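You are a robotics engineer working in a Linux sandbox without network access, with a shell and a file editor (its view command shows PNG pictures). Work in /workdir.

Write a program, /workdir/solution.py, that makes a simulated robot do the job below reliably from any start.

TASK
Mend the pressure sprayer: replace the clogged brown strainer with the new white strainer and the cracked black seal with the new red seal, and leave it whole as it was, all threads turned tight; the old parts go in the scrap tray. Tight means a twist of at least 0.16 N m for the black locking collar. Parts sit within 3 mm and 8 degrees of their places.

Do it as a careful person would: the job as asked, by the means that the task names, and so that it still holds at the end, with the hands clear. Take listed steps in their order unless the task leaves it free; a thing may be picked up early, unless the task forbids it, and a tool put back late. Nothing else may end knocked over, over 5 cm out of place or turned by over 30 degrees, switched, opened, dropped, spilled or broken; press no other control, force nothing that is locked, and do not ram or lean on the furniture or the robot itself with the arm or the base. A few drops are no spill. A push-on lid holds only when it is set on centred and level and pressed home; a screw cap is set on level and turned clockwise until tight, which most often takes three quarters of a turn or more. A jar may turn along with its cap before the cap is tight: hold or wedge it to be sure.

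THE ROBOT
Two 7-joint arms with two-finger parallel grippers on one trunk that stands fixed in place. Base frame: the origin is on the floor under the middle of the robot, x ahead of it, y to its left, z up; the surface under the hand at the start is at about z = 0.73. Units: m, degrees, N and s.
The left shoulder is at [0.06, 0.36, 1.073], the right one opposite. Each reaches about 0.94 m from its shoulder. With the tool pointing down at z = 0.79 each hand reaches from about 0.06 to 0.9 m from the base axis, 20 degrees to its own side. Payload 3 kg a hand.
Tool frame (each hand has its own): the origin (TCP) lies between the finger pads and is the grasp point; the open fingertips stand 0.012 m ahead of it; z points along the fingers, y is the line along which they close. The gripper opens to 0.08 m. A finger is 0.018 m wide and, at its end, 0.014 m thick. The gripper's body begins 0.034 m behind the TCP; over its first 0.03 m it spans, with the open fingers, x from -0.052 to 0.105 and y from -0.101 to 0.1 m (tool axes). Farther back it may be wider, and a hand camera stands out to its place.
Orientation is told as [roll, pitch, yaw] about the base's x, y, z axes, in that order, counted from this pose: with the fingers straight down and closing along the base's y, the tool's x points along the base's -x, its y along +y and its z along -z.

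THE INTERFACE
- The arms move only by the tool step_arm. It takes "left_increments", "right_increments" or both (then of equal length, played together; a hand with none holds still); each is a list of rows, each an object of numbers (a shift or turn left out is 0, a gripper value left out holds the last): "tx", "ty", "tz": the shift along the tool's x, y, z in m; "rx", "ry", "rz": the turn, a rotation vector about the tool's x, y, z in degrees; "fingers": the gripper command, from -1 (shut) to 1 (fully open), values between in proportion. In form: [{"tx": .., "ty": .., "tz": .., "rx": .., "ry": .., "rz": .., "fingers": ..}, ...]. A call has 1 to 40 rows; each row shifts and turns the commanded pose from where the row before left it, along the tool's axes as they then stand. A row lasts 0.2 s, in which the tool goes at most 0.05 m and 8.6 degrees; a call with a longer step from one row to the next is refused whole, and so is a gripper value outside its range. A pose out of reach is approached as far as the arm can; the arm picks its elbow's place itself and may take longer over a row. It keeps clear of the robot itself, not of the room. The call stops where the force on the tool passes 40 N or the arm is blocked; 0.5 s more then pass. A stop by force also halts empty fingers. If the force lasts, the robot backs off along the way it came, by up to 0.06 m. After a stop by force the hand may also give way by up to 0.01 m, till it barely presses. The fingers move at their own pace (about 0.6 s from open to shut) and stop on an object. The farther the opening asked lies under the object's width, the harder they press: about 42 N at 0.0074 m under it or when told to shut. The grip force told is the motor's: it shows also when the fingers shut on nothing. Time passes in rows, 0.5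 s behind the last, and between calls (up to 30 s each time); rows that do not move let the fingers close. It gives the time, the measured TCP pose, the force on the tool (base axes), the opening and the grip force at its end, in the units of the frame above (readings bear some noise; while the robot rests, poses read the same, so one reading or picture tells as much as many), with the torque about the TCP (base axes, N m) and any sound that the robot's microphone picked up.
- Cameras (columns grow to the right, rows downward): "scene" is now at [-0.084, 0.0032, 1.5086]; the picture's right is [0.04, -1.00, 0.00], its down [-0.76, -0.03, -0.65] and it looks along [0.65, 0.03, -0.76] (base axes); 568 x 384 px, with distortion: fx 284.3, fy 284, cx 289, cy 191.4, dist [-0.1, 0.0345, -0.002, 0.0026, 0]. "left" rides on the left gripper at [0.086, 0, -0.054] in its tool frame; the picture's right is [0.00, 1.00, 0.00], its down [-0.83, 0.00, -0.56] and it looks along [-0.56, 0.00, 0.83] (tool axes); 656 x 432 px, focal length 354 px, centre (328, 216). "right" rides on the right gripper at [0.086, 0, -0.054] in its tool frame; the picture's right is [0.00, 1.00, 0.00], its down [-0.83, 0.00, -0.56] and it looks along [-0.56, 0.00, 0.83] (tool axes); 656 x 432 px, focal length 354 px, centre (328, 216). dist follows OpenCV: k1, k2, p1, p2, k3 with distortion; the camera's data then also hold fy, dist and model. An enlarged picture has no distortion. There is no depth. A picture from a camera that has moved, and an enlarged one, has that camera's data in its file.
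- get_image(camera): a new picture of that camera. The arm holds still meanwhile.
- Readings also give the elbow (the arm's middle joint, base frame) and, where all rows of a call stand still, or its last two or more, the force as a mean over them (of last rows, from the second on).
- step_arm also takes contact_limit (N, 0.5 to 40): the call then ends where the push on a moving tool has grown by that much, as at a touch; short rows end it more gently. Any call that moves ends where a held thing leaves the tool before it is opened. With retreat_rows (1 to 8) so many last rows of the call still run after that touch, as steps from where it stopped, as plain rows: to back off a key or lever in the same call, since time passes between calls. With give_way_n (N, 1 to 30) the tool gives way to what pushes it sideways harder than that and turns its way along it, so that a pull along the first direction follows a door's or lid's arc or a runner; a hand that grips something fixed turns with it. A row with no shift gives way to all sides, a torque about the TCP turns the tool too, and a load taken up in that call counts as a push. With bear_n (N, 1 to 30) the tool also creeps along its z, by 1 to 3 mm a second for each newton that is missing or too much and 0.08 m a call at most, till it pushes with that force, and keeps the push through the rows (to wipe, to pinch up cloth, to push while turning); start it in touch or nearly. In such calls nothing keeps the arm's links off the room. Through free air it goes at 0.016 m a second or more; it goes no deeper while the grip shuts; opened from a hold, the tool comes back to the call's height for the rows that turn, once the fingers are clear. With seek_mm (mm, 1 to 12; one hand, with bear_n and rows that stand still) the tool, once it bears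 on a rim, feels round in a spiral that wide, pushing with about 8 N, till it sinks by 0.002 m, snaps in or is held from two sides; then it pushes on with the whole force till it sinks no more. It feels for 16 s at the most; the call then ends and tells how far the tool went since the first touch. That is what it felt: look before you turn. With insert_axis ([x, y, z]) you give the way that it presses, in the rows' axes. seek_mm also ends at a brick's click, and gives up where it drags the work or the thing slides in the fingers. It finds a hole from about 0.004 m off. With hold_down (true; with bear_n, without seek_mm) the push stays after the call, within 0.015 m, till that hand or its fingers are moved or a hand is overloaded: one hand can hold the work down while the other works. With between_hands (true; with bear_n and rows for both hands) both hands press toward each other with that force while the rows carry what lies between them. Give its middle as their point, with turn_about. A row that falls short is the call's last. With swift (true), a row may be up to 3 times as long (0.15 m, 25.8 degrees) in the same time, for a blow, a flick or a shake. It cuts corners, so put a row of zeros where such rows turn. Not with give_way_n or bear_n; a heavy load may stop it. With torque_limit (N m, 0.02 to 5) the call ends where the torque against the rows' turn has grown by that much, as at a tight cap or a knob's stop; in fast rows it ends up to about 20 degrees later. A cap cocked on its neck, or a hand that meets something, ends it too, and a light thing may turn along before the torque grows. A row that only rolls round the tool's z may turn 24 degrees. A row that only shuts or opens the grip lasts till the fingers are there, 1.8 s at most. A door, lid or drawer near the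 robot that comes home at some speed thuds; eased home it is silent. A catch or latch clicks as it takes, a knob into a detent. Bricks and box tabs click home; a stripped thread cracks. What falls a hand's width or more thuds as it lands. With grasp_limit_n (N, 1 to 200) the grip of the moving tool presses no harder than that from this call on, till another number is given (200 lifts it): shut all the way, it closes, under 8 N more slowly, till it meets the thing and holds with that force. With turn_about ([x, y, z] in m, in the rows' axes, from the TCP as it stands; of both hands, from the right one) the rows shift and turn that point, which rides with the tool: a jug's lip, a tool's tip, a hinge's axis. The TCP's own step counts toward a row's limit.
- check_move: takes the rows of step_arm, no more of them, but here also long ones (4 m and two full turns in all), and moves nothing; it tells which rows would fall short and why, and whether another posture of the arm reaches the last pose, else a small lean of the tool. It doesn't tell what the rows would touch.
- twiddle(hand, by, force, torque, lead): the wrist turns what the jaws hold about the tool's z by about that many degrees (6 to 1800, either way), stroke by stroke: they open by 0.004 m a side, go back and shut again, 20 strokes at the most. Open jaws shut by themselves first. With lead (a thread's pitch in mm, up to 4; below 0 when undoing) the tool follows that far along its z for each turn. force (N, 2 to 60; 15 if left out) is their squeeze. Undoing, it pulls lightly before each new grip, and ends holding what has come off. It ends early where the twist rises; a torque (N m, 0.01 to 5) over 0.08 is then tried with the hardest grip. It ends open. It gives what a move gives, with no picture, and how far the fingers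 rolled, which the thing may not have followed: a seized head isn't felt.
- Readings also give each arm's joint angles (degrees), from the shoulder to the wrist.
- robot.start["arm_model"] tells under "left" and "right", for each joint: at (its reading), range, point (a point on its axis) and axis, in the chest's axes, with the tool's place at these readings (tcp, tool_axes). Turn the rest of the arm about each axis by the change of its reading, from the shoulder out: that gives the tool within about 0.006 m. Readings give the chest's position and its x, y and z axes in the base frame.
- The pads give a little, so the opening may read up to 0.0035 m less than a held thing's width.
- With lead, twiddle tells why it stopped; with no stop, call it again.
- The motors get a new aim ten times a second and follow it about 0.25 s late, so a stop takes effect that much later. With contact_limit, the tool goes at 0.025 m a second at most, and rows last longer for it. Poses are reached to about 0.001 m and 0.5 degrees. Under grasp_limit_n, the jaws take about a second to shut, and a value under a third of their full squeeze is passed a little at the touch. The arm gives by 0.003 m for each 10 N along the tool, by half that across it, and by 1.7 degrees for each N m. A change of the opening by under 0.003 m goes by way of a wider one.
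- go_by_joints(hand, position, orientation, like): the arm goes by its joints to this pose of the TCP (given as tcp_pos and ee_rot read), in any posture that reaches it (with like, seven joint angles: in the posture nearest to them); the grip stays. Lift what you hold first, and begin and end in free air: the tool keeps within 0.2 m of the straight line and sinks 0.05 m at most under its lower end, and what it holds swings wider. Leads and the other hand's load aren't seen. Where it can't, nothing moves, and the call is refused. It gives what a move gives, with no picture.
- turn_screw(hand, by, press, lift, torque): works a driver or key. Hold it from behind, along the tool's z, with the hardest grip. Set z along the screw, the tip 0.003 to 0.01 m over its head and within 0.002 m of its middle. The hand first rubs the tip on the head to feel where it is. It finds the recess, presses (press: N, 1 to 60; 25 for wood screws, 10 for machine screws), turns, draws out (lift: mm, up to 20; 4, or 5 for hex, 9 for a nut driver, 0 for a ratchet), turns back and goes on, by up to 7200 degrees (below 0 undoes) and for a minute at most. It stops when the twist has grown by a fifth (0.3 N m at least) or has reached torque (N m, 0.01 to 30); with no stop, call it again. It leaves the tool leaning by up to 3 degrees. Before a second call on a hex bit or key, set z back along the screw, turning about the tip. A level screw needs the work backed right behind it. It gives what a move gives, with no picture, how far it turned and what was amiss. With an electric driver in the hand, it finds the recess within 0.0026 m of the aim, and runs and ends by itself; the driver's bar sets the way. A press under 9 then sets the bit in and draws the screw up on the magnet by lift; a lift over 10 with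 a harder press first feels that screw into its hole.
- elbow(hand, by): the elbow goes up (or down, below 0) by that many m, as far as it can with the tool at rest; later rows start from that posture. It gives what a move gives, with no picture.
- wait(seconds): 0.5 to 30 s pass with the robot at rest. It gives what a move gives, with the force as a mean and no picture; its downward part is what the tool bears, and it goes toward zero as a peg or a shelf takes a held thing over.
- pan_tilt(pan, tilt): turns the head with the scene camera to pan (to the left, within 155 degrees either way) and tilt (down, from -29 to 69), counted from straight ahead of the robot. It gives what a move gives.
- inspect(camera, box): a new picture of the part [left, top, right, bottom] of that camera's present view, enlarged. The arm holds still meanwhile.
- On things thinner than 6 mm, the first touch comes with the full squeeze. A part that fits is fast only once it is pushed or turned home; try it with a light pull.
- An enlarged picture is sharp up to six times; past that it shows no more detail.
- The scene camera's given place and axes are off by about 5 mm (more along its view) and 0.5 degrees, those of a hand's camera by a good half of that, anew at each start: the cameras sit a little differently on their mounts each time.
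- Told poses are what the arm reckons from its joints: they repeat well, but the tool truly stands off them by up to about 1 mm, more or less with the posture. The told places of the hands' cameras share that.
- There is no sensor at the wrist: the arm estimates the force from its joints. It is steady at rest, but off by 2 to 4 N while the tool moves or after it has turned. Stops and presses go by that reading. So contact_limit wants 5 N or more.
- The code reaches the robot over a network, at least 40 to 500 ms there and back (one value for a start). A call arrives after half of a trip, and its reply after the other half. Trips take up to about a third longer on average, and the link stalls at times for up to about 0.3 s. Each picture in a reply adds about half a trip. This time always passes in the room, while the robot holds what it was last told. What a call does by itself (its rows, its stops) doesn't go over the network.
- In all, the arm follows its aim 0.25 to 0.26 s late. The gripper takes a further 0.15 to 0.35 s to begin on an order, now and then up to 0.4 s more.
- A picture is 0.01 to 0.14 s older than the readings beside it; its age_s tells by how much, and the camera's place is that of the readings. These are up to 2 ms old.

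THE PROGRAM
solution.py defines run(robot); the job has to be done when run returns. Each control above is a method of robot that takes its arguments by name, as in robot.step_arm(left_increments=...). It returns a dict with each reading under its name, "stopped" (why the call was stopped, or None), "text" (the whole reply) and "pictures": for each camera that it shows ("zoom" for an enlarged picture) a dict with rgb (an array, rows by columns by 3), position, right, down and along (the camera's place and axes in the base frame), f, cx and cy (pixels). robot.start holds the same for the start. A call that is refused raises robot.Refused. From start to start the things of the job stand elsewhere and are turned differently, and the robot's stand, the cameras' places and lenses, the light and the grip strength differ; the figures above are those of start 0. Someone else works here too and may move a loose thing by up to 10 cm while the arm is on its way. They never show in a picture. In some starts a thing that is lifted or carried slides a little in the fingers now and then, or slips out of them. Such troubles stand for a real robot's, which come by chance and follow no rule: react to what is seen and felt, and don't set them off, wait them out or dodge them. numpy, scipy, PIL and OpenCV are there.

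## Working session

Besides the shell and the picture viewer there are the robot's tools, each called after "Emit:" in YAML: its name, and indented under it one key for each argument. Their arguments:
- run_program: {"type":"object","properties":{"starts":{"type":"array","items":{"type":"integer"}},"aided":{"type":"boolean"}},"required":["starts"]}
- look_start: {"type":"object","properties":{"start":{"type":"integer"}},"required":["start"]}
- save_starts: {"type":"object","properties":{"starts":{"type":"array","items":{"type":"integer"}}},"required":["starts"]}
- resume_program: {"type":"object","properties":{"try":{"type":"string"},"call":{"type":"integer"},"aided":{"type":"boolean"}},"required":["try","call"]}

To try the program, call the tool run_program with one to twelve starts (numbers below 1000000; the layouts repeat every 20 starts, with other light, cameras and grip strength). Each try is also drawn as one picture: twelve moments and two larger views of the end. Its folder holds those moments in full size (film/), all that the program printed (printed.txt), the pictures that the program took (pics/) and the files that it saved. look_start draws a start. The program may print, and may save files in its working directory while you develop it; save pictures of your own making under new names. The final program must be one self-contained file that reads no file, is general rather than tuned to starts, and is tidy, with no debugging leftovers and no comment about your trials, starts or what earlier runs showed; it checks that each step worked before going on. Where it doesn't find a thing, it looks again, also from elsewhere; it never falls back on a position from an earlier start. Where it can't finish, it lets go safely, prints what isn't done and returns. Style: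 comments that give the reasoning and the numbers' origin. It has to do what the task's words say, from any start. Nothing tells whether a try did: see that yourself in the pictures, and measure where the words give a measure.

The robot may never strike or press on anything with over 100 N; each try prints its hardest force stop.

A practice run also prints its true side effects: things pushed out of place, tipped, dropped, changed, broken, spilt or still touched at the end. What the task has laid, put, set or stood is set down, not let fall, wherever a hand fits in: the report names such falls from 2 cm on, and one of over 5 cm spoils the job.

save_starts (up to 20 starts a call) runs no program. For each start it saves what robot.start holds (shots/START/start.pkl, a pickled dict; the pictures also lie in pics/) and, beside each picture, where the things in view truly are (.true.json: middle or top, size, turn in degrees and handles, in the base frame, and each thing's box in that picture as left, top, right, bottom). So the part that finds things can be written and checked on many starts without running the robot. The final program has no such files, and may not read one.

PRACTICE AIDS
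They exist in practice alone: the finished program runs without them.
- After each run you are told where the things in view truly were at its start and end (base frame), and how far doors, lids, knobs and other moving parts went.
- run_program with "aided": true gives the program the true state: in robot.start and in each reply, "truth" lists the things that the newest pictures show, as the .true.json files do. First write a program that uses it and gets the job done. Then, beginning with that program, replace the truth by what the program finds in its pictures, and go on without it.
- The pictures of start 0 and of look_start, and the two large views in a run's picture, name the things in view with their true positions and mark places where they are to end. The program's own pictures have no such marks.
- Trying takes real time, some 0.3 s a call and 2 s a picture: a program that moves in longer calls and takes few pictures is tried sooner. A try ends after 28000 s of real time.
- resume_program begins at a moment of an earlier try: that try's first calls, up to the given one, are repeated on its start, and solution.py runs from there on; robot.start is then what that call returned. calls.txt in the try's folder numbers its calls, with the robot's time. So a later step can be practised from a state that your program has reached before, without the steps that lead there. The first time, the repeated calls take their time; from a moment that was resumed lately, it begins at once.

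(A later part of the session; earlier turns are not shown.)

Emit:
run_program:
  starts: [70,71,72,73,74,75,76,77,78,79]
  aided: true

```text
start 70: the program ran to its end; ended at 1184 s after 693 calls; force stops 0; side effects: none; picture: runs/024_start70/film.png
truly, at the start (base frame, m): new white strainer middle [0.565, -0.008, 0.78], turned 178.0 degrees; new red seal middle [0.548, -0.157, 0.744], turned -39.0 degrees; yellow-handled air pump middle [0.455, 0.14, 0.917], turned -90.0 degrees; black locking collar middle [0.455, 0.14, 0.922], turned -90.0 degrees; scrap tray top [0.383, -0.065, 0.742], turned -90.0 degrees; white spray button middle [0.562, -0.255, 0.839], slid to -0.0 (shut 0.0, open 0.005); white spray head middle [0.562, -0.255, 0.807], turned 70.0 degrees; pink spray button middle [0.632, -0.282, 0.837], slid to -0.0 (shut 0.0, open 0.005); pink spray head middle [0.632, -0.282, 0.805], turned -140.0 degrees; purple spray button middle [0.689, -0.273, 0.837], slid to -0.0 (shut 0.0, open 0.005); blue spray button middle [0.57, 0.55, 0.837], slid to -0.0 (shut 0.0, open 0.005); purple spray head middle [0.689, -0.273, 0.805], turned -30.0 degrees; flip lid of the solution bottle middle [0.794, -0.289, 0.893], turned to -0.0 degrees (shut 0.0, open 150.0); pressure sprayer tank middle [0.455, 0.147, 0.826], turned -90.0 degrees; blue spray head middle [0.57, 0.55, 0.805], turned 0.0 degrees; teal cap middle [0.794, -0.289, 0.883], turned 160.0 degrees
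truly, at the end (base frame, m): new white strainer middle [0.455, 0.14, 0.881], turned 90.0 degrees; yellow-handled air pump middle [0.454, 0.14, 0.917], turned -118.0 degrees; black locking collar middle [0.455, 0.14, 0.922], turned 134.0 degrees; clogged brown strainer middle [0.382, -0.016, 0.784], turned -148.0 degrees; cracked black seal middle [0.383, -0.073, 0.748], turned -89.0 degrees; scrap tray top [0.383, -0.065, 0.742], turned -90.0 degrees; white spray button middle [0.562, -0.255, 0.839], slid to -0.0 (shut 0.0, open 0.005); white spray head middle [0.562, -0.255, 0.807], turned 70.0 degrees; pressure sprayer tank middle [0.455, 0.147, 0.826], turned -90.0 degrees; blue spray button middle [0.57, 0.55, 0.837], slid to -0.0 (shut 0.0, open 0.005)
truly, parts that move: white spray button slides from 0 (shut) to 5 (open) mm: -0 at the start, -0 to -0 on the way, -0 at the end; pink spray button slides from 0 (shut) to 5 (open) mm: -0 at the start, -0 to -0 on the way, -0 at the end; purple spray button slides from 0 (shut) to 5 (open) mm: -0 at the start, -0 to -0 on the way, -0 at the end; blue spray button slides from 0 (shut) to 5 (open) mm: -0 at the start, -0 to -0 on the way, -0 at the end; flip lid of the solution bottle turns from 0 (shut) to 150 (open) degrees: -0 at the start, -0 to -0 on the way, -0 at the end; green spray button slides from 0 (shut) to 5 (open) mm: -0 at the start, -0 to -0 on the way, -0 at the end; dip tube of the green head turns from -32 (shut) to 32 (open) degrees: -0.1 at the start, -0.1 to -0.1 on the way, -0.1 at the end; dip tube of the white head turns from -32 (shut) to 32 (open) degrees: -0.1 at the start, -0.1 to -0.1 on the way, -0.1 at the end
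Setback: the collar slipped out of the fingers.
Setback: the pump slipped out of the fingers.
Setback: the new strainer is no longer where it was.
Setback: the new strainer is no longer where it was.
Setback: the pump slipped out of the fingers.
The sprayer is mended and the old parts are in the scrap tray.

start 71: the program ran to its end; ended at 780 s after 492 calls; force stops 0; side effects: none; picture: runs/024_start71/film.png
truly, at the start (base frame, m): new white strainer middle [0.536, 0.019, 0.78], turned -8.0 degrees; new red seal middle [0.502, 0.146, 0.744], turned 136.0 degrees; yellow-handled air pump middle [0.405, 0.14, 0.917], turned -90.0 degrees; black locking collar middle [0.405, 0.14, 0.922], turned -90.0 degrees; scrap tray top [0.333, -0.065, 0.742], turned -90.0 degrees; flip lid of the solution bottle middle [0.744, -0.289, 0.893], turned to -0.0 degrees (shut 0.0, open 150.0); teal cap middle [0.744, -0.289, 0.883], turned 160.0 degrees; blue spray button middle [0.52, 0.55, 0.837], slid to -0.0 (shut 0.0, open 0.005); pressure sprayer tank middle [0.405, 0.147, 0.826], turned -90.0 degrees; purple spray button middle [0.639, -0.273, 0.837], slid to -0.0 (shut 0.0, open 0.005); blue spray head middle [0.52, 0.55, 0.805], turned 0.0 degrees; green spray button middle [0.63, 0.57, 0.839], slid to -0.0 (shut 0.0, open 0.005); purple spray head middle [0.639, -0.273, 0.805], turned -30.0 degrees; green spray head middle [0.63, 0.57, 0.807], turned -120.0 degrees; white spray button middle [0.512, -0.255, 0.839], slid to -0.0 (shut 0.0, open 0.005); pink spray head middle [0.582, -0.282, 0.805], turned -140.0 degrees
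truly, at the end (base frame, m): new white strainer middle [0.405, 0.14, 0.881], turned 44.0 degrees; new red seal middle [0.405, 0.14, 0.926], turned -91.0 degrees; yellow-handled air pump middle [0.405, 0.14, 0.917], turned -15.0 degrees; black locking collar middle [0.405, 0.14, 0.922], turned 20.0 degrees; clogged brown strainer middle [0.335, -0.014, 0.784], turned -133.0 degrees; cracked black seal middle [0.332, -0.066, 0.748], turned 152.0 degrees; scrap tray top [0.333, -0.065, 0.742], turned -90.0 degrees; white spray button middle [0.512, -0.255, 0.839], slid to -0.0 (shut 0.0, open 0.005); white spray head middle [0.512, -0.255, 0.807], turned 70.0 degrees; blue spray button middle [0.52, 0.55, 0.837], slid to -0.0 (shut 0.0, open 0.005); pink spray button middle [0.582, -0.282, 0.837], slid to -0.0 (shut 0.0, open 0.005); pressure sprayer tank middle [0.405, 0.147, 0.826], turned -91.0 degrees; blue spray head middle [0.52, 0.55, 0.805], turned 0.0 degrees; pink spray head middle [0.582, -0.282, 0.805], turned -140.0 degrees; white-topped spray bottle middle [0.512, -0.255, 0.777], turned 70.0 degrees
truly, parts that move: flip lid of the solution bottle turns from 0 (shut) to 150 (open) degrees: -0 at the start, -0 to -0 on the way, -0 at the end; blue spray button slides from 0 (shut) to 5 (open) mm: -0 at the start, -0 to -0 on the way, -0 at the end; purple spray button slides from 0 (shut) to 5 (open) mm: -0 at the start, -0 to -0 on the way, -0 at the end; green spray button slides from 0 (shut) to 5 (open) mm: -0 at the start, -0 to -0 on the way, -0 at the end; white spray button slides from 0 (shut) to 5 (open) mm: -0 at the start, -0 to -0 on the way, -0 at the end; pink spray button slides from 0 (shut) to 5 (open) mm: -0 at the start, -0 to -0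 on the way, -0 at the end; dip tube of the white head turns from -32 (shut) to 32 (open) degrees: -0.1 at the start, -0.1 to -0.1 on the way, -0.1 at the end; dip tube of the green head turns from -32 (shut) to 32 (open) degrees: -0.1 at the start, -0.1 to -0.1 on the way, -0.1 at the end
Setback: the collar slipped out of the fingers.
Setback: the collar slipped out of the fingers.
The sprayer is mended and the old parts are in the scrap tray.

start 72: the program ran to its end; ended at 847 s after 574 calls; force stops 0; side effects: none; picture: runs/024_start72/film.png
truly, at the start (base frame, m): new white strainer middle [0.48, -0.246, 0.772], turned -103.0 degrees; new red seal middle [0.619, 0.003, 0.744], turned 125.0 degrees; yellow-handled air pump middle [0.505, 0.09, 0.917], turned -90.0 degrees; black locking collar middle [0.505, 0.09, 0.922], turned -90.0 degrees; scrap tray top [0.433, -0.115, 0.742], turned -90.0 degrees; white spray button middle [0.612, -0.305, 0.839], slid to -0.0 (shut 0.0, open 0.005); white spray head middle [0.612, -0.305, 0.807], turned 70.0 degrees; pink spray button middle [0.682, -0.332, 0.837], slid to -0.0 (shut 0.0, open 0.005); pink spray head middle [0.682, -0.332, 0.805], turned -140.0 degrees; purple spray button middle [0.739, -0.323, 0.837], slid to -0.0 (shut 0.0, open 0.005); pressure sprayer tank middle [0.505, 0.097, 0.826], turned -90.0 degrees; purple spray head middle [0.739, -0.323, 0.805], turned -30.0 degrees; flip lid of the solution bottle middle [0.844, -0.339, 0.893], turned to -0.0 degrees (shut 0.0, open 150.0); white-topped spray bottle middle [0.612, -0.305, 0.777], turned 70.0 degrees; blue spray button middle [0.62, 0.5, 0.837], slid to -0.0 (shut 0.0, open 0.005); teal cap middle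 [0.844, -0.339, 0.883], turned 160.0 degrees
truly, at the end (base frame, m): new red seal middle [0.504, 0.091, 0.926], turned -46.0 degrees; yellow-handled air pump middle [0.504, 0.091, 0.917], turned 40.0 degrees; black locking collar middle [0.504, 0.09, 0.922], turned 3.0 degrees; clogged brown strainer middle [0.453, -0.066, 0.784], turned -132.0 degrees; cracked black seal middle [0.433, -0.115, 0.748], turned 41.0 degrees; scrap tray top [0.433, -0.115, 0.742], turned -90.0 degrees; white spray button middle [0.612, -0.305, 0.839], slid to -0.0 (shut 0.0, open 0.005); white spray head middle [0.612, -0.305, 0.807], turned 70.0 degrees; white suction hose middle [0.428, 0.465, 0.734]
truly, parts that move: white spray button slides from 0 (shut) to 5 (open) mm: -0 at the start, -0 to -0 on the way, -0 at the end; pink spray button slides from 0 (shut) to 5 (open) mm: -0 at the start, -0 to -0 on the way, -0 at the end; purple spray button slides from 0 (shut) to 5 (open) mm: -0 at the start, -0 to -0 on the way, -0 at the end; flip lid of the solution bottle turns from 0 (shut) to 150 (open) degrees: -0 at the start, -0 to -0 on the way, -0 at the end; blue spray button slides from 0 (shut) to 5 (open) mm: -0 at the start, -0 to -0 on the way, -0 at the end; dip tube of the white head turns from -32 (shut) to 32 (open) degrees: -0.1 at the start, -0.1 to -0.1 on the way, -0.1 at the end; green spray button slides from 0 (shut) to 5 (open) mm: -0 at the start, -0 to -0 on the way, -0 at the end; dip tube of the pink head turns from -32 (shut) to 32 (open) degrees: -0.1 at the start, -0.1 to -0.1 on the way, -0.1 at the end
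Setback: the collar slipped out of the fingers.
Setback: the pump slipped out of the fingers.
Setback: the old seal slipped out of the fingers.
Setback: the new seal slipped out of the fingers.
The sprayer is mended and the old parts are in the scrap tray.

start 73: the program ran to its end; ended at 709 s after 424 calls; force stops 0; side effects: none; picture: runs/024_start73/film.png
truly, at the start (base frame, m): new white strainer middle [0.739, 0.009, 0.78], turned -47.0 degrees; new red seal middle [0.732, 0.089, 0.744], turned 128.0 degrees; yellow-handled air pump middle [0.605, 0.14, 0.917], turned -90.0 degrees; black locking collar middle [0.605, 0.14, 0.922], turned -90.0 degrees; scrap tray top [0.533, -0.065, 0.742], turned -90.0 degrees; white spray button middle [0.712, -0.255, 0.839], slid to -0.0 (shut 0.0, open 0.005); white spray head middle [0.712, -0.255, 0.807], turned 70.0 degrees; pink spray button middle [0.782, -0.282, 0.837], slid to -0.0 (shut 0.0, open 0.005); pink spray head middle [0.782, -0.282, 0.805], turned -140.0 degrees; pressure sprayer tank middle [0.605, 0.147, 0.826], turned -90.0 degrees; purple spray button middle [0.839, -0.273, 0.837], slid to -0.0 (shut 0.0, open 0.005); purple spray head middle [0.839, -0.273, 0.805], turned -30.0 degrees; white-topped spray bottle middle [0.712, -0.255, 0.777], turned 70.0 degrees; dip tube of the white head middle [0.712, -0.251, 0.756], turned to -0.1 degrees (shut -32.0, open 32.0); flip lid of the solution bottle middle [0.944, -0.289, 0.893], turned to -0.0 degrees (shut 0.0, open 150.0); teal cap middle [0.944, -0.289, 0.883], turned 160.0 degrees
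truly, at the end (base frame, m): new white strainer middle [0.605, 0.139, 0.881], turned -8.0 degrees; yellow-handled air pump middle [0.606, 0.139, 0.917], turned -91.0 degrees; black locking collar middle [0.605, 0.139, 0.922], turned -12.0 degrees; clogged brown strainer middle [0.513, -0.016, 0.784], turned -149.0 degrees; cracked black seal middle [0.533, -0.065, 0.748], turned -88.0 degrees; scrap tray top [0.533, -0.065, 0.742], turned -90.0 degrees
truly, parts that move: white spray button slides from 0 (shut) to 5 (open) mm: -0 at the start, -0 to -0 on the way, -0 at the end; pink spray button slides from 0 (shut) to 5 (open) mm: -0 at the start, -0 to -0 on the way, -0 at the end; purple spray button slides from 0 (shut) to 5 (open) mm: -0 at the start, -0 to -0 on the way, -0 at the end; dip tube of the white head turns from -32 (shut) to 32 (open) degrees: -0.1 at the start, -0.1 to -0.1 on the way, -0.1 at the end; flip lid of the solution bottle turns from 0 (shut) to 150 (open) degrees: -0 at the start, -0 to -0 on the way, -0 at the end; blue spray button slides from 0 (shut) to 5 (open) mm: -0 at the start, -0 to -0 on the way, -0 at the end; green spray button slides from 0 (shut) to 5 (open) mm: -0 at the start, -0 to -0 on the way, -0 at the end
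Setback: the collar slipped out of the fingers.
Setback: the pump slipped out of the fingers.
The sprayer is mended and the old parts are in the scrap tray.

start 74: the program ran to its end; ended at 860 s after 507 calls; force stops 0; side effects: none; picture: runs/024_start74/film.png
truly, at the start (base frame, m): new white strainer middle [0.534, -0.012, 0.78], turned -70.0 degrees; new red seal middle [0.443, -0.111, 0.744], turned 65.0 degrees; yellow-handled air pump middle [0.405, 0.09, 0.917], turned -90.0 degrees; black locking collar middle [0.405, 0.09, 0.922], turned -90.0 degrees; scrap tray top [0.333, -0.115, 0.742], turned -90.0 degrees; white spray button middle [0.513, -0.305, 0.839], slid to -0.0 (shut 0.0, open 0.005); white spray head middle [0.513, -0.305, 0.807], turned 70.0 degrees; pink spray button middle [0.582, -0.331, 0.837], slid to -0.0 (shut 0.0, open 0.005); purple spray button middle [0.639, -0.323, 0.837], slid to -0.0 (shut 0.0, open 0.005); pink spray head middle [0.582, -0.331, 0.805], turned -140.0 degrees; purple spray head middle [0.639, -0.323, 0.805], turned -30.0 degrees; flip lid of the solution bottle middle [0.744, -0.338, 0.893], turned to -0.0 degrees (shut 0.0, open 150.0); teal cap middle [0.744, -0.339, 0.883], turned 160.0 degrees; white-topped spray bottle middle [0.513, -0.305, 0.777], turned 70.0 degrees; pressure sprayer leaflet middle [0.701, 0.004, 0.863], turned -88.0 degrees; dip tube of the white head middle [0.512, -0.301, 0.756], turned to -0.1 degrees (shut -32.0, open 32.0)
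truly, at the end (base frame, m): new white strainer middle [0.405, 0.09, 0.881], turned -134.0 degrees; yellow-handled air pump middle [0.406, 0.09, 0.917], turned 2.0 degrees; black locking collar middle [0.405, 0.09, 0.922], turned -5.0 degrees; clogged brown strainer middle [0.313, -0.065, 0.784], turned -148.0 degrees; cracked black seal middle [0.332, -0.113, 0.748], turned -73.0 degrees; scrap tray top [0.333, -0.115, 0.742], turned -90.0 degrees; white spray button middle [0.513, -0.305, 0.839], slid to -0.0 (shut 0.0, open 0.005); white spray head middle [0.513, -0.305, 0.807], turned 70.0 degrees; blue spray button middle [0.52, 0.5, 0.837], slid to -0.0 (shut 0.0, open 0.005); blue spray head middle [0.52, 0.5, 0.805], turned 0.0 degrees; pink spray button middle [0.582, -0.331, 0.837], slid to -0.0 (shut 0.0, open 0.005); pink spray head middle [0.582, -0.331, 0.805], turned -140.0 degrees; white suction hose middle [0.328, 0.465, 0.734]; white-topped spray bottle middle [0.513, -0.305, 0.777], turned 70.0 degrees; orange hose coupling middle [0.447, 0.445, 0.737], turned -90.0 degrees
truly, parts that move: white spray button slides from 0 (shut) to 5 (open) mm: -0 at the start, -0 to -0 on the way, -0 at the end; pink spray button slides from 0 (shut) to 5 (open) mm: -0 at the start, -0 to -0 on the way, -0 at the end; purple spray button slides from 0 (shut) to 5 (open) mm: -0 at the start, -0 to -0 on the way, -0 at the end; flip lid of the solution bottle turns from 0 (shut) to 150 (open) degrees: -0 at the start, -0 to -0 on the way, -0 at the end; dip tube of the white head turns from -32 (shut) to 32 (open) degrees: -0.1 at the start, -0.1 to -0.1 on the way, -0.1 at the end; blue spray button slides from 0 (shut) to 5 (open) mm: -0 at the start, -0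 to -0 on the way, -0 at the end; green spray button slides from 0 (shut) to 5 (open) mm: -0 at the start, -0 to -0 on the way, -0 at the end; dip tube of the pink head turns from -32 (shut) to 32 (open) degrees: -0.1 at the start, -0.1 to -0.1 on the way, -0.1 at the end
Setback: the collar slipped out of the fingers.
Setback: the pump slipped out of the fingers.
Setback: the collar slipped out of the fingers.
The sprayer is mended and the old parts are in the scrap tray.

start 75: the program ran to its end; ended at 1369 s after 736 calls; force stops 0; side effects: sprayer pump on the floor; picture: runs/024_start75/film.png
truly, at the start (base frame, m): new white strainer middle [0.644, -0.267, 0.751], turned 5.0 degrees; new red seal middle [0.736, 0.023, 0.744], turned 157.0 degrees; yellow-handled air pump middle [0.605, 0.09, 0.917], turned -90.0 degrees; black locking collar middle [0.605, 0.09, 0.922], turned -90.0 degrees; scrap tray top [0.533, -0.115, 0.742], turned -90.0 degrees; pressure sprayer tank middle [0.605, 0.097, 0.826], turned -90.0 degrees; white spray button middle [0.712, -0.305, 0.839], slid to -0.0 (shut 0.0, open 0.005); sprayer repair board middle [0.595, 0.09, 0.756], turned -90.0 degrees; white spray head middle [0.712, -0.305, 0.807], turned 70.0 degrees; white suction hose middle [0.528, 0.465, 0.734]; pink spray button middle [0.782, -0.332, 0.837], slid to -0.0 (shut 0.0, open 0.005); blue spray button middle [0.72, 0.5, 0.837], slid to -0.0 (shut 0.0, open 0.005)
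truly, at the end (base frame, m): new white strainer middle [0.606, 0.089, 0.881], turned -61.0 degrees; new red seal middle [0.606, 0.089, 0.926], turned 101.0 degrees; yellow-handled air pump middle [0.268, 0.203, 0.021], turned 165.0 degrees; black locking collar middle [0.556, 0.324, 0.756], turned -94.0 degrees; clogged brown strainer middle [0.513, -0.067, 0.784], turned -154.0 degrees; cracked black seal middle [0.534, -0.116, 0.748], turned -94.0 degrees; scrap tray top [0.533, -0.115, 0.742], turned -90.0 degrees
truly, parts that move: white spray button slides from 0 (shut) to 5 (open) mm: -0 at the start, -0 to -0 on the way, -0 at the end; pink spray button slides from 0 (shut) to 5 (open) mm: -0 at the start, -0 to -0 on the way, -0 at the end; blue spray button slides from 0 (shut) to 5 (open) mm: -0 at the start, -0 to -0 on the way, -0 at the end; green spray button slides from 0 (shut) to 5 (open) mm: -0 at the start, -0 to -0 on the way, -0 at the end; dip tube of the green head turns from -32 (shut) to 32 (open) degrees: -0.1 at the start, -0.1 to -0.1 on the way, -0.1 at the end; dip tube of the white head turns from -32 (shut) to 32 (open) degrees: -0.1 at the start, -0.1 to -0.1 on the way, -0.1 at the end; purple spray button slides from 0 (shut) to 5 (open) mm: -0 at the start, -0 to -0 on the way, -0 at the end; flip lid of the solution bottle turns from 0 (shut) to 150 (open) degrees: -0 at the start, -0 to -0 on the way, -0 at the end
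Setback: the collar slipped out of the fingers.
Setback: the pump slipped out of the fingers.
Setback: the old seal slipped out of the fingers.
Setback: the left arm does not reach that far.
Setback: the new seal slipped out of the fingers.
Setback: the pump was not found.
Setback: the pump was not found.
Setback: the pump was not found.
Setback: the pump was not found.
Setback: the pump was not found.
Setback: the pump was not found.
Stopped: 6 tries went wrong. Not done: put back the pump, put back the collar, tighten the collar, see both old parts into the scrap tray.

start 76: the program ran to its end; ended at 1547 s after 805 calls; force stops 0; side effects: sprayer old seal was dropped, not set down; picture: runs/024_start76/film.png
truly, at the start (base frame, m): new white strainer middle [0.534, -0.001, 0.78], turned 164.0 degrees; new red seal middle [0.529, -0.107, 0.744], turned -80.0 degrees; yellow-handled air pump middle [0.405, 0.14, 0.917], turned -90.0 degrees; black locking collar middle [0.405, 0.14, 0.922], turned -90.0 degrees; scrap tray top [0.356, -0.066, 0.742], turned 91.0 degrees; blue spray button middle [0.52, 0.55, 0.837], slid to -0.0 (shut 0.0, open 0.005); blue spray head middle [0.52, 0.55, 0.805], turned 0.0 degrees; green spray button middle [0.63, 0.57, 0.839], slid to -0.0 (shut 0.0, open 0.005); green spray head middle [0.63, 0.57, 0.807], turned -120.0 degrees; pressure sprayer tank middle [0.405, 0.147, 0.826], turned -90.0 degrees; blue-topped spray bottle middle [0.52, 0.55, 0.776], turned 0.0 degrees; white spray button middle [0.512, -0.255, 0.839], slid to -0.0 (shut 0.0, open 0.005); flip lid of the solution bottle middle [0.744, -0.289, 0.893], turned to -0.0 degrees (shut 0.0, open 150.0); orange hose coupling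 middle [0.448, 0.495, 0.737], turned -90.0 degrees; pink spray button middle [0.582, -0.282, 0.837], slid to -0.0 (shut 0.0, open 0.005); teal cap middle [0.744, -0.289, 0.883], turned 160.0 degrees
truly, at the end (base frame, m): new white strainer middle [0.405, 0.14, 0.881], turned -61.0 degrees; new red seal middle [0.405, 0.14, 0.926], turned -70.0 degrees; yellow-handled air pump middle [0.625, 0.311, 0.751], turned -26.0 degrees; black locking collar middle [0.358, 0.375, 0.756], turned 160.0 degrees; clogged brown strainer middle [0.354, -0.026, 0.784], turned -103.0 degrees; cracked black seal middle [0.359, 0.053, 0.744], turned -81.0 degrees; scrap tray top [0.356, -0.066, 0.742], turned 91.0 degrees; white spray button middle [0.512, -0.255, 0.839], slid to -0.0 (shut 0.0, open 0.005); white spray head middle [0.512, -0.255, 0.807], turned 70.0 degrees; blue spray button middle [0.52, 0.55, 0.837], slid to -0.0 (shut 0.0, open 0.005); pink spray button middle [0.582, -0.282, 0.837], slid to -0.0 (shut 0.0, open 0.005); pressure sprayer tank middle [0.405, 0.147, 0.826], turned -89.0 degrees; blue spray head middle [0.52, 0.55, 0.805], turned 0.0 degrees; pink spray head middle [0.582, -0.282, 0.805], turned -140.0 degrees
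truly, parts that move: blue spray button slides from 0 (shut) to 5 (open) mm: -0 at the start, -0 to -0 on the way, -0 at the end; green spray button slides from 0 (shut) to 5 (open) mm: -0 at the start, -0 to -0 on the way, -0 at the end; white spray button slides from 0 (shut) to 5 (open) mm: -0 at the start, -0 to -0 on the way, -0 at the end; flip lid of the solution bottle turns from 0 (shut) to 150 (open) degrees: -0 at the start, -0 to -0 on the way, -0 at the end; pink spray button slides from 0 (shut) to 5 (open) mm: -0 at the start, -0 to -0 on the way, -0 at the end; purple spray button slides from 0 (shut) to 5 (open) mm: -0 at the start, -0 to -0 on the way, -0 at the end; dip tube of the white head turns from -32 (shut) to 32 (open) degrees: -0.1 at the start, -0.1 to -0.1 on the way, -0.1 at the end; dip tube of the pink head turns from -32 (shut) to 32 (open) degrees: -0.1 at the start, -0.1 to -0.1 on the way, -0.1 at the end
Setback: the pump slipped out of the fingers.
Setback: the old seal slipped out of the fingers.
Setback: no hand can get at the old seal.
Setback: no hand can get at the old seal.
Setback: the old strainer slipped out of the fingers.
Setback: the new strainer slipped out of the fingers.
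Setback: the place for the new seal is not in sight.
Setback: no hand can get at the pump.
Setback: no hand can get at the pump.
Setback: no hand can get at the pump.
Setback: no hand can get at the pump.
Setback: no hand can get at the pump.
Setback: no hand can get at the pump.
Stopped: 6 tries went wrong. Not done: put back the pump, put back the collar, tighten the collar, see both old parts into the scrap tray.

start 77: the program ran to its end; ended at 711 s after 455 calls; force stops 0; side effects: none; picture: runs/024_start77/film.png
truly, at the start (base frame, m): new white strainer middle [0.432, -0.052, 0.78], turned 88.0 degrees; new red seal middle [0.537, -0.139, 0.744], turned 90.0 degrees; yellow-handled air pump middle [0.405, 0.14, 0.917], turned -90.0 degrees; black locking collar middle [0.405, 0.14, 0.922], turned -90.0 degrees; scrap tray top [0.333, -0.065, 0.742], turned -90.0 degrees; blue spray button middle [0.52, 0.55, 0.837], slid to -0.0 (shut 0.0, open 0.005); green spray button middle [0.63, 0.57, 0.839], slid to -0.0 (shut 0.0, open 0.005); flip lid of the solution bottle middle [0.744, -0.289, 0.893], turned to -0.0 degrees (shut 0.0, open 150.0); blue spray head middle [0.52, 0.55, 0.805], turned 0.0 degrees; teal cap middle [0.744, -0.289, 0.883], turned 160.0 degrees; green spray head middle [0.63, 0.57, 0.807], turned -120.0 degrees; purple spray button middle [0.639, -0.273, 0.837], slid to -0.0 (shut 0.0, open 0.005); blue-topped spray bottle middle [0.52, 0.55, 0.776], turned 0.0 degrees; green-topped spray bottle middle [0.63, 0.57, 0.777], turned -120.0 degrees; purple spray head middle [0.639, -0.273, 0.805], turned -30.0 degrees; dip tube of the green head middle [0.63, 0.566, 0.756], turned to -0.1 degrees (shut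 -32.0, open 32.0)
truly, at the end (base frame, m): yellow-handled air pump middle [0.405, 0.141, 0.917], turned 45.0 degrees; black locking collar middle [0.405, 0.14, 0.922], turned 2.0 degrees; clogged brown strainer middle [0.313, -0.015, 0.784], turned -164.0 degrees; cracked black seal middle [0.332, -0.065, 0.748], turned -73.0 degrees; scrap tray top [0.333, -0.065, 0.742], turned -90.0 degrees; white spray button middle [0.512, -0.255, 0.839], slid to -0.0 (shut 0.0, open 0.005); white spray head middle [0.512, -0.255, 0.807], turned 70.0 degrees; blue spray button middle [0.52, 0.55, 0.837], slid to -0.0 (shut 0.0, open 0.005); pink spray button middle [0.582, -0.282, 0.837], slid to -0.0 (shut 0.0, open 0.005); pressure sprayer tank middle [0.405, 0.148, 0.826], turned -90.0 degrees; blue spray head middle [0.52, 0.55, 0.805], turned 0.0 degrees; pink spray head middle [0.582, -0.282, 0.805], turned -140.0 degrees; white-topped spray bottle middle [0.512, -0.255, 0.777], turned 70.0 degrees
truly, parts that move: blue spray button slides from 0 (shut) to 5 (open) mm: -0 at the start, -0 to -0 on the way, -0 at the end; green spray button slides from 0 (shut) to 5 (open) mm: -0 at the start, -0 to -0 on the way, -0 at the end; flip lid of the solution bottle turns from 0 (shut) to 150 (open) degrees: -0 at the start, -0 to -0 on the way, -0 at the end; purple spray button slides from 0 (shut) to 5 (open) mm: -0 at the start, -0 to -0 on the way, -0 at the end; dip tube of the green head turns from -32 (shut) to 32 (open) degrees: -0.1 at the start, -0.1 to -0.1 on the way, -0.1 at the end; white spray button slides from 0 (shut) to 5 (open) mm: -0 at the start, -0 to -0 on the way, -0 at the end; pink spray button slides from 0 (shut) to 5 (open) mm: -0 at the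 start, -0 to -0 on the way, -0 at the end; dip tube of the white head turns from -32 (shut) to 32 (open) degrees: -0.1 at the start, -0.1 to -0.1 on the way, -0.1 at the end
Setback: the left hand was held up on its way.
Setback: the pump slipped out of the fingers.
The sprayer is mended and the old parts are in the scrap tray.

start 78: the program ran to its end; ended at 700 s after 479 calls; force stops 0; side effects: mixer hose b was pushed out of place; sprayer pump was dropped, not set down; picture: runs/024_start78/film.png
truly, at the start (base frame, m): new white strainer middle [0.5, 0.008, 0.78], turned -12.0 degrees; new red seal middle [0.482, -0.186, 0.74], turned 162.0 degrees; yellow-handled air pump middle [0.405, 0.14, 0.917], turned -90.0 degrees; black locking collar middle [0.405, 0.14, 0.922], turned -90.0 degrees; scrap tray top [0.333, -0.065, 0.742], turned -90.0 degrees; white spray button middle [0.512, -0.255, 0.839], slid to -0.0 (shut 0.0, open 0.005); pink spray button middle [0.582, -0.282, 0.837], slid to -0.0 (shut 0.0, open 0.005); white spray head middle [0.512, -0.255, 0.807], turned 70.0 degrees; purple spray button middle [0.639, -0.273, 0.837], slid to -0.0 (shut 0.0, open 0.005); pink spray head middle [0.582, -0.282, 0.805], turned -140.0 degrees; flip lid of the solution bottle middle [0.744, -0.289, 0.893], turned to -0.0 degrees (shut 0.0, open 150.0); purple spray head middle [0.639, -0.273, 0.805], turned -30.0 degrees; teal cap middle [0.744, -0.289, 0.883], turned 160.0 degrees; white-topped spray bottle middle [0.512, -0.255, 0.777], turned 70.0 degrees; pink-topped spray bottle middle [0.582, -0.282, 0.776], turned -140.0 degrees; dip tube of the white head middle [0.512, -0.251, 0.756], turned to -0.1 degrees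 (shut -32.0, open 32.0)
truly, at the end (base frame, m): new white strainer middle [0.405, 0.14, 0.881], turned 149.0 degrees; new red seal middle [0.405, 0.14, 0.926], turned -71.0 degrees; yellow-handled air pump middle [0.469, 0.489, 0.751], turned 73.0 degrees; black locking collar middle [0.466, 0.269, 0.756], turned -162.0 degrees; clogged brown strainer middle [0.333, -0.016, 0.784], turned -134.0 degrees; cracked black seal middle [0.334, -0.074, 0.748], turned 151.0 degrees; scrap tray top [0.333, -0.065, 0.742], turned -90.0 degrees; white spray button middle [0.512, -0.255, 0.839], slid to -0.0 (shut 0.0, open 0.005); white spray head middle [0.512, -0.255, 0.807], turned 70.0 degrees; blue spray button middle [0.52, 0.55, 0.837], slid to -0.0 (shut 0.0, open 0.005); pink spray button middle [0.582, -0.282, 0.837], slid to -0.0 (shut 0.0, open 0.005); pressure sprayer tank middle [0.405, 0.148, 0.826], turned -89.0 degrees; blue spray head middle [0.52, 0.55, 0.805], turned 0.0 degrees; pink spray head middle [0.582, -0.282, 0.805], turned -140.0 degrees; white-topped spray bottle middle [0.512, -0.255, 0.777], turned 70.0 degrees
truly, parts that move: white spray button slides from 0 (shut) to 5 (open) mm: -0 at the start, -0 to -0 on the way, -0 at the end; pink spray button slides from 0 (shut) to 5 (open) mm: -0 at the start, -0 to -0 on the way, -0 at the end; purple spray button slides from 0 (shut) to 5 (open) mm: -0 at the start, -0 to -0 on the way, -0 at the end; flip lid of the solution bottle turns from 0 (shut) to 150 (open) degrees: -0 at the start, -0 to -0 on the way, -0 at the end; dip tube of the white head turns from -32 (shut) to 32 (open) degrees: -0.1 at the start, -0.1 to -0.1 on the way, -0.1 at the end; blue spray button slides from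 0 (shut) to 5 (open) mm: -0 at the start, -0 to -0 on the way, -0 at the end; green spray button slides from 0 (shut) to 5 (open) mm: -0 at the start, -0 to -0 on the way, -0 at the end; dip tube of the pink head turns from -32 (shut) to 32 (open) degrees: -0.1 at the start, -0.1 to -0.1 on the way, -0.1 at the end
Setback: the collar slipped out of the fingers.
Setback: the pump slipped out of the fingers.
Setback: the new strainer slipped out of the fingers.
Setback: the pump slipped out of the fingers.
Stopped: there is no room to put the pump down. Not done: put back the pump, put back the collar, tighten the collar, see both old parts into the scrap tray.

start 79: the program ran to its end; ended at 992 s after 606 calls; force stops 0; side effects: none; picture: runs/024_start79/film.png
truly, at the start (base frame, m): new white strainer middle [0.607, 0.065, 0.78], turned -75.0 degrees; new red seal middle [0.615, -0.182, 0.741], turned -180.0 degrees; yellow-handled air pump middle [0.505, 0.14, 0.917], turned -90.0 degrees; black locking collar middle [0.505, 0.14, 0.922], turned -90.0 degrees; scrap tray top [0.433, -0.065, 0.742], turned -90.0 degrees; white spray button middle [0.612, -0.255, 0.839], slid to -0.0 (shut 0.0, open 0.005); white spray head middle [0.612, -0.255, 0.807], turned 70.0 degrees; pink spray button middle [0.682, -0.282, 0.837], slid to -0.0 (shut 0.0, open 0.005); pink spray head middle [0.682, -0.282, 0.805], turned -140.0 degrees; purple spray button middle [0.739, -0.273, 0.837], slid to -0.0 (shut 0.0, open 0.005); white-topped spray bottle middle [0.612, -0.255, 0.777], turned 70.0 degrees; purple spray head middle [0.739, -0.273, 0.805], turned -30.0 degrees; dip tube of the white head middle [0.612, -0.251, 0.756], turned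 to -0.1 degrees (shut -32.0, open 32.0); pink-topped spray bottle middle [0.682, -0.282, 0.776], turned -140.0 degrees; scrap tray middle [0.433, -0.065, 0.753], turned -90.0 degrees; flip lid of the solution bottle middle [0.844, -0.289, 0.893], turned to -0.0 degrees (shut 0.0, open 150.0)
truly, at the end (base frame, m): new white strainer middle [0.504, 0.14, 0.881], turned 104.0 degrees; yellow-handled air pump middle [0.504, 0.14, 0.917], turned -10.0 degrees; black locking collar middle [0.505, 0.14, 0.922], turned 1.0 degrees; clogged brown strainer middle [0.413, -0.017, 0.784], turned -119.0 degrees; cracked black seal middle [0.434, -0.065, 0.748], turned -87.0 degrees; scrap tray top [0.433, -0.065, 0.742], turned -90.0 degrees; white spray button middle [0.612, -0.255, 0.839], slid to -0.0 (shut 0.0, open 0.005)
truly, parts that move: white spray button slides from 0 (shut) to 5 (open) mm: -0 at the start, -0 to -0 on the way, -0 at the end; pink spray button slides from 0 (shut) to 5 (open) mm: -0 at the start, -0 to -0 on the way, -0 at the end; purple spray button slides from 0 (shut) to 5 (open) mm: -0 at the start, -0 to -0 on the way, -0 at the end; dip tube of the white head turns from -32 (shut) to 32 (open) degrees: -0.1 at the start, -0.1 to -0.1 on the way, -0.1 at the end; flip lid of the solution bottle turns from 0 (shut) to 150 (open) degrees: -0 at the start, -0 to -0 on the way, -0 at the end; blue spray button slides from 0 (shut) to 5 (open) mm: -0 at the start, -0 to -0 on the way, -0 at the end; green spray button slides from 0 (shut) to 5 (open) mm: -0 at the start, -0 to -0 on the way, -0 at the end; dip tube of the pink head turns from -32 (shut) to 32 (open) degrees: -0.1 at the start, -0.1 to -0.1 on the way, -0.1 at the end
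Setback: the old strainer slipped out of the fingers.
Setback: the new seal slipped out of the fingers.
Setback: the collar slipped out of the fingers.
The sprayer is mended and the old parts are in the scrap tray.
```

```bash
cd /workdir
f(){ grep -v 'see_tray\|leaflet' runs/024_start$1/log.txt | grep -B$3 -A$4 "$2" | cut -c1-175; echo; }
f 77 'held up' 5 1; f 75 'does not reach' 4 0; f 76 'not in sight' 12 0; f 78 'no room' 16 8;  f 70 'no longer' 3 0; grep -h 'DROP pump' runs/024_*/log.txt
```

```text
#97 161s    comes_off -> True
#98 163s put_down left
#98 163s    choose r29 left cost 0.00 clear 33.96 [-0.4 -0.4 -48.3] [-50.0 234.7 35.6]
#101 170s    grip r30 collar 0.92 [-0.4 0.1 35.9] was [0.7 0.0 35.6] lean [-0.2 -0.1] err [0.6 0.5 -0.4] ttilt 0
#102 171s      > step_arm left hand out of reach, approached as far as the arm can: row 1 (row 1: joint 4 at its end (1 is at the shoulder); short by 0.006 
#102 171s !!! Mishap the left hand was held up on its way
#102 171s take_off_collar

#416 742s    rec r121 shown new seal OK 0.70 sc 0.74 0.66 tint 0.98 [130.8 -68.3 -177.0] tilt 5.12 err [0.1 -1.3 -0.9] ttilt 0
#419 749s    rec r123 shown new seal OK 0.91 sc 0.76 0.63 tint 0.99 [131.6 -65.5 -179.7] tilt 0.52 err [0.9 1.0 -3.7] ttilt 0
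#419 749s    fit r125 look_for SEAL 0.91 [130.5 -67.3 -175.7] tilt 0.50
#428 765s    choose r127 left cost 3.55 clear 14.18 [-3.9 9.7 20.9] [131.1 -67.0 15.6] [23.0 64.0]
#429 769s !!! Mishap the left arm does not reach that far

#438 843s    feel 40.00 left 0.45 off [0.8 -0.1 0.4] F [1.0 -3.3 -0.6]
#439 846s    shut right True 45.10
#439 846s    take way [0.0 0.0 1.0]
#440 847s lower_into right
#443 854s    grip r121 new seal 0.94 [0.0 0.1 14.5] was [0.2 -0.0 14.9] lean [0.2 0.1] err [-0.5 -0.6 -0.7] ttilt 1
#443 854s    fit r122 lower_into STRAINER 0.23 [-0.2 0.4 -75.0] tilt 0.00
#443 854s    fit r123 lower_into STRAINER 0.32 [-1.6 -4.4 -75.0] tilt 0.00
#452 869s put_down right
#452 869s    choose r125 right cost 2.83 clear 16.05 [-0.1 0.1 77.8] [88.1 -254.5 14.5]
#456 876s    grip r126 new seal 0.98 [-0.1 0.1 14.6] was [0.0 0.1 14.5] lean [0.1 -0.0] err [-0.0 -0.1 0.0] ttilt 0
#458 881s      > step_arm stopped in row 6 (right hand): TOUCH
#458 881s    feel 32.00 left 5.91 off [0.8 0.7 0.0] F [0.6 -1.3 1.6]
#460 885s !!! Mishap the place for the new seal is not in sight

#395 560s    fit r129 see_on_tank SEAL 0.91 [-0.6 0.5 6.2] tilt 0.22
#395 560s    fit r130 see_on_tank SEAL 0.92 [-0.6 0.4 6.0] tilt 0.00
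#395 560s pick_up pump
#395 560s find pump
#399 564s    rec r131 shown pump OK 0.61 sc 0.61 0.25 tint 0.97 [69.6 20.7 -171.3] tilt 87.09 err [1.5 1.1 -6.3] ttilt 89
#402 568s    rec r133 shown pump OK 0.71 sc 0.64 0.27 tint 0.97 [69.1 19.1 -166.6] tilt 87.93 err [0.9 -0.1 -2.5] ttilt 89
#402 568s    fit r135 look_for PUMP 0.84 [68.5 20.6 -163.8] tilt 88.80
#429 602s    choose r137 left cost 22.61 clear 20.29 [7.7 15.5 -145.9] [108.1 28.7 24.8] [13.5 49.0]
#432 624s take left pump
#434 625s    rec r138 take pump OK 0.84 sc 0.65 0.19 tint 0.97 [68.7 19.3 -163.0] tilt 88.68 err [0.8 -0.5 0.2] ttilt 89
#436 629s    feel 40.00 left 0.46 off [0.2 -0.1 0.5] F [1.0 1.1 -0.7]
#437 631s    shut left True 28.60
#437 631s    take way [0.0 0.0 1.0]
#438 632s hand_over left
#465 671s put_down left
#465 671s    choose r141 left NONE
#465 671s !!! Trouble there is no room to put the pump down
#465 671s clear_hands
#474 683s put_down left
#474 683s    choose r143 left NONE
#474 683s !!! Trouble there is no room to put the pump down
#475 693s      > step_arm left hand out of reach, approached as far as the arm can: row 32 (row 32: joint 2, 4 at its end (1 is at the shoulder); short by 0
#475 693s    feel 371.43 left 218.03 off [0.0 0.0 0.0] F [-2.5 0.5 1.0]
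#476 694s      > step_arm heard: thud
#479 700s end cpu 95.99 []

#285 470s    choose r80 right cost 0.02 clear 22.14 [-0.1 -0.0 91.1] [110.2 -147.9 83.7] [23.0 64.0]
#288 480s take right new strainer
#290 481s    rec r82 take new strainer NO 0.21 sc 0.17 0.21 tint 0.61 [107.9 -136.4 -95.4] tilt 169.63 err [20.2 -9.4 17.9] ttilt 87
#290 481s !!! Mishap the new strainer is no longer where it was
--
#340 572s    choose r97 left cost 24.28 clear 10.88 [14.9 20.9 -71.8] [82.9 -118.1 27.3] [18.5 59.0]
#344 584s take left new strainer
#347 587s    rec r98 take new strainer NO 0.57 sc 0.54 0.45 tint 0.33 [67.7 -102.1 -165.0] tilt 76.16 err [1.8 -1.2 0.3] ttilt 87
#347 587s !!! Mishap the new strainer is no longer where it was

#501 845s DROP pump [18.0 43.8 217.2]
#120 191s DROP pump [38.0 87.1 215.7]
#117 210s DROP pump [74.5 175.3 166.2]
#115 210s DROP pump [-0.3 0.7 184.4]
#183 343s DROP pump [28.9 65.3 217.1]
#119 240s DROP pump [9.4 21.4 218.5]
#151 265s DROP pump [36.8 87.6 217.0]
#117 178s DROP pump [46.9 109.3 216.0]
#376 537s DROP pump [58.3 14.1 270.9]
```

```bash
cd /workdir && wc -l src/*.py
```

```text
   189 src/a_head.py
   120 src/b_shapes.py
   244 src/c_vision.py
   361 src/d_hands.py
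   196 src/e_bench.py
   847 src/f_job.py
  1957 total
```

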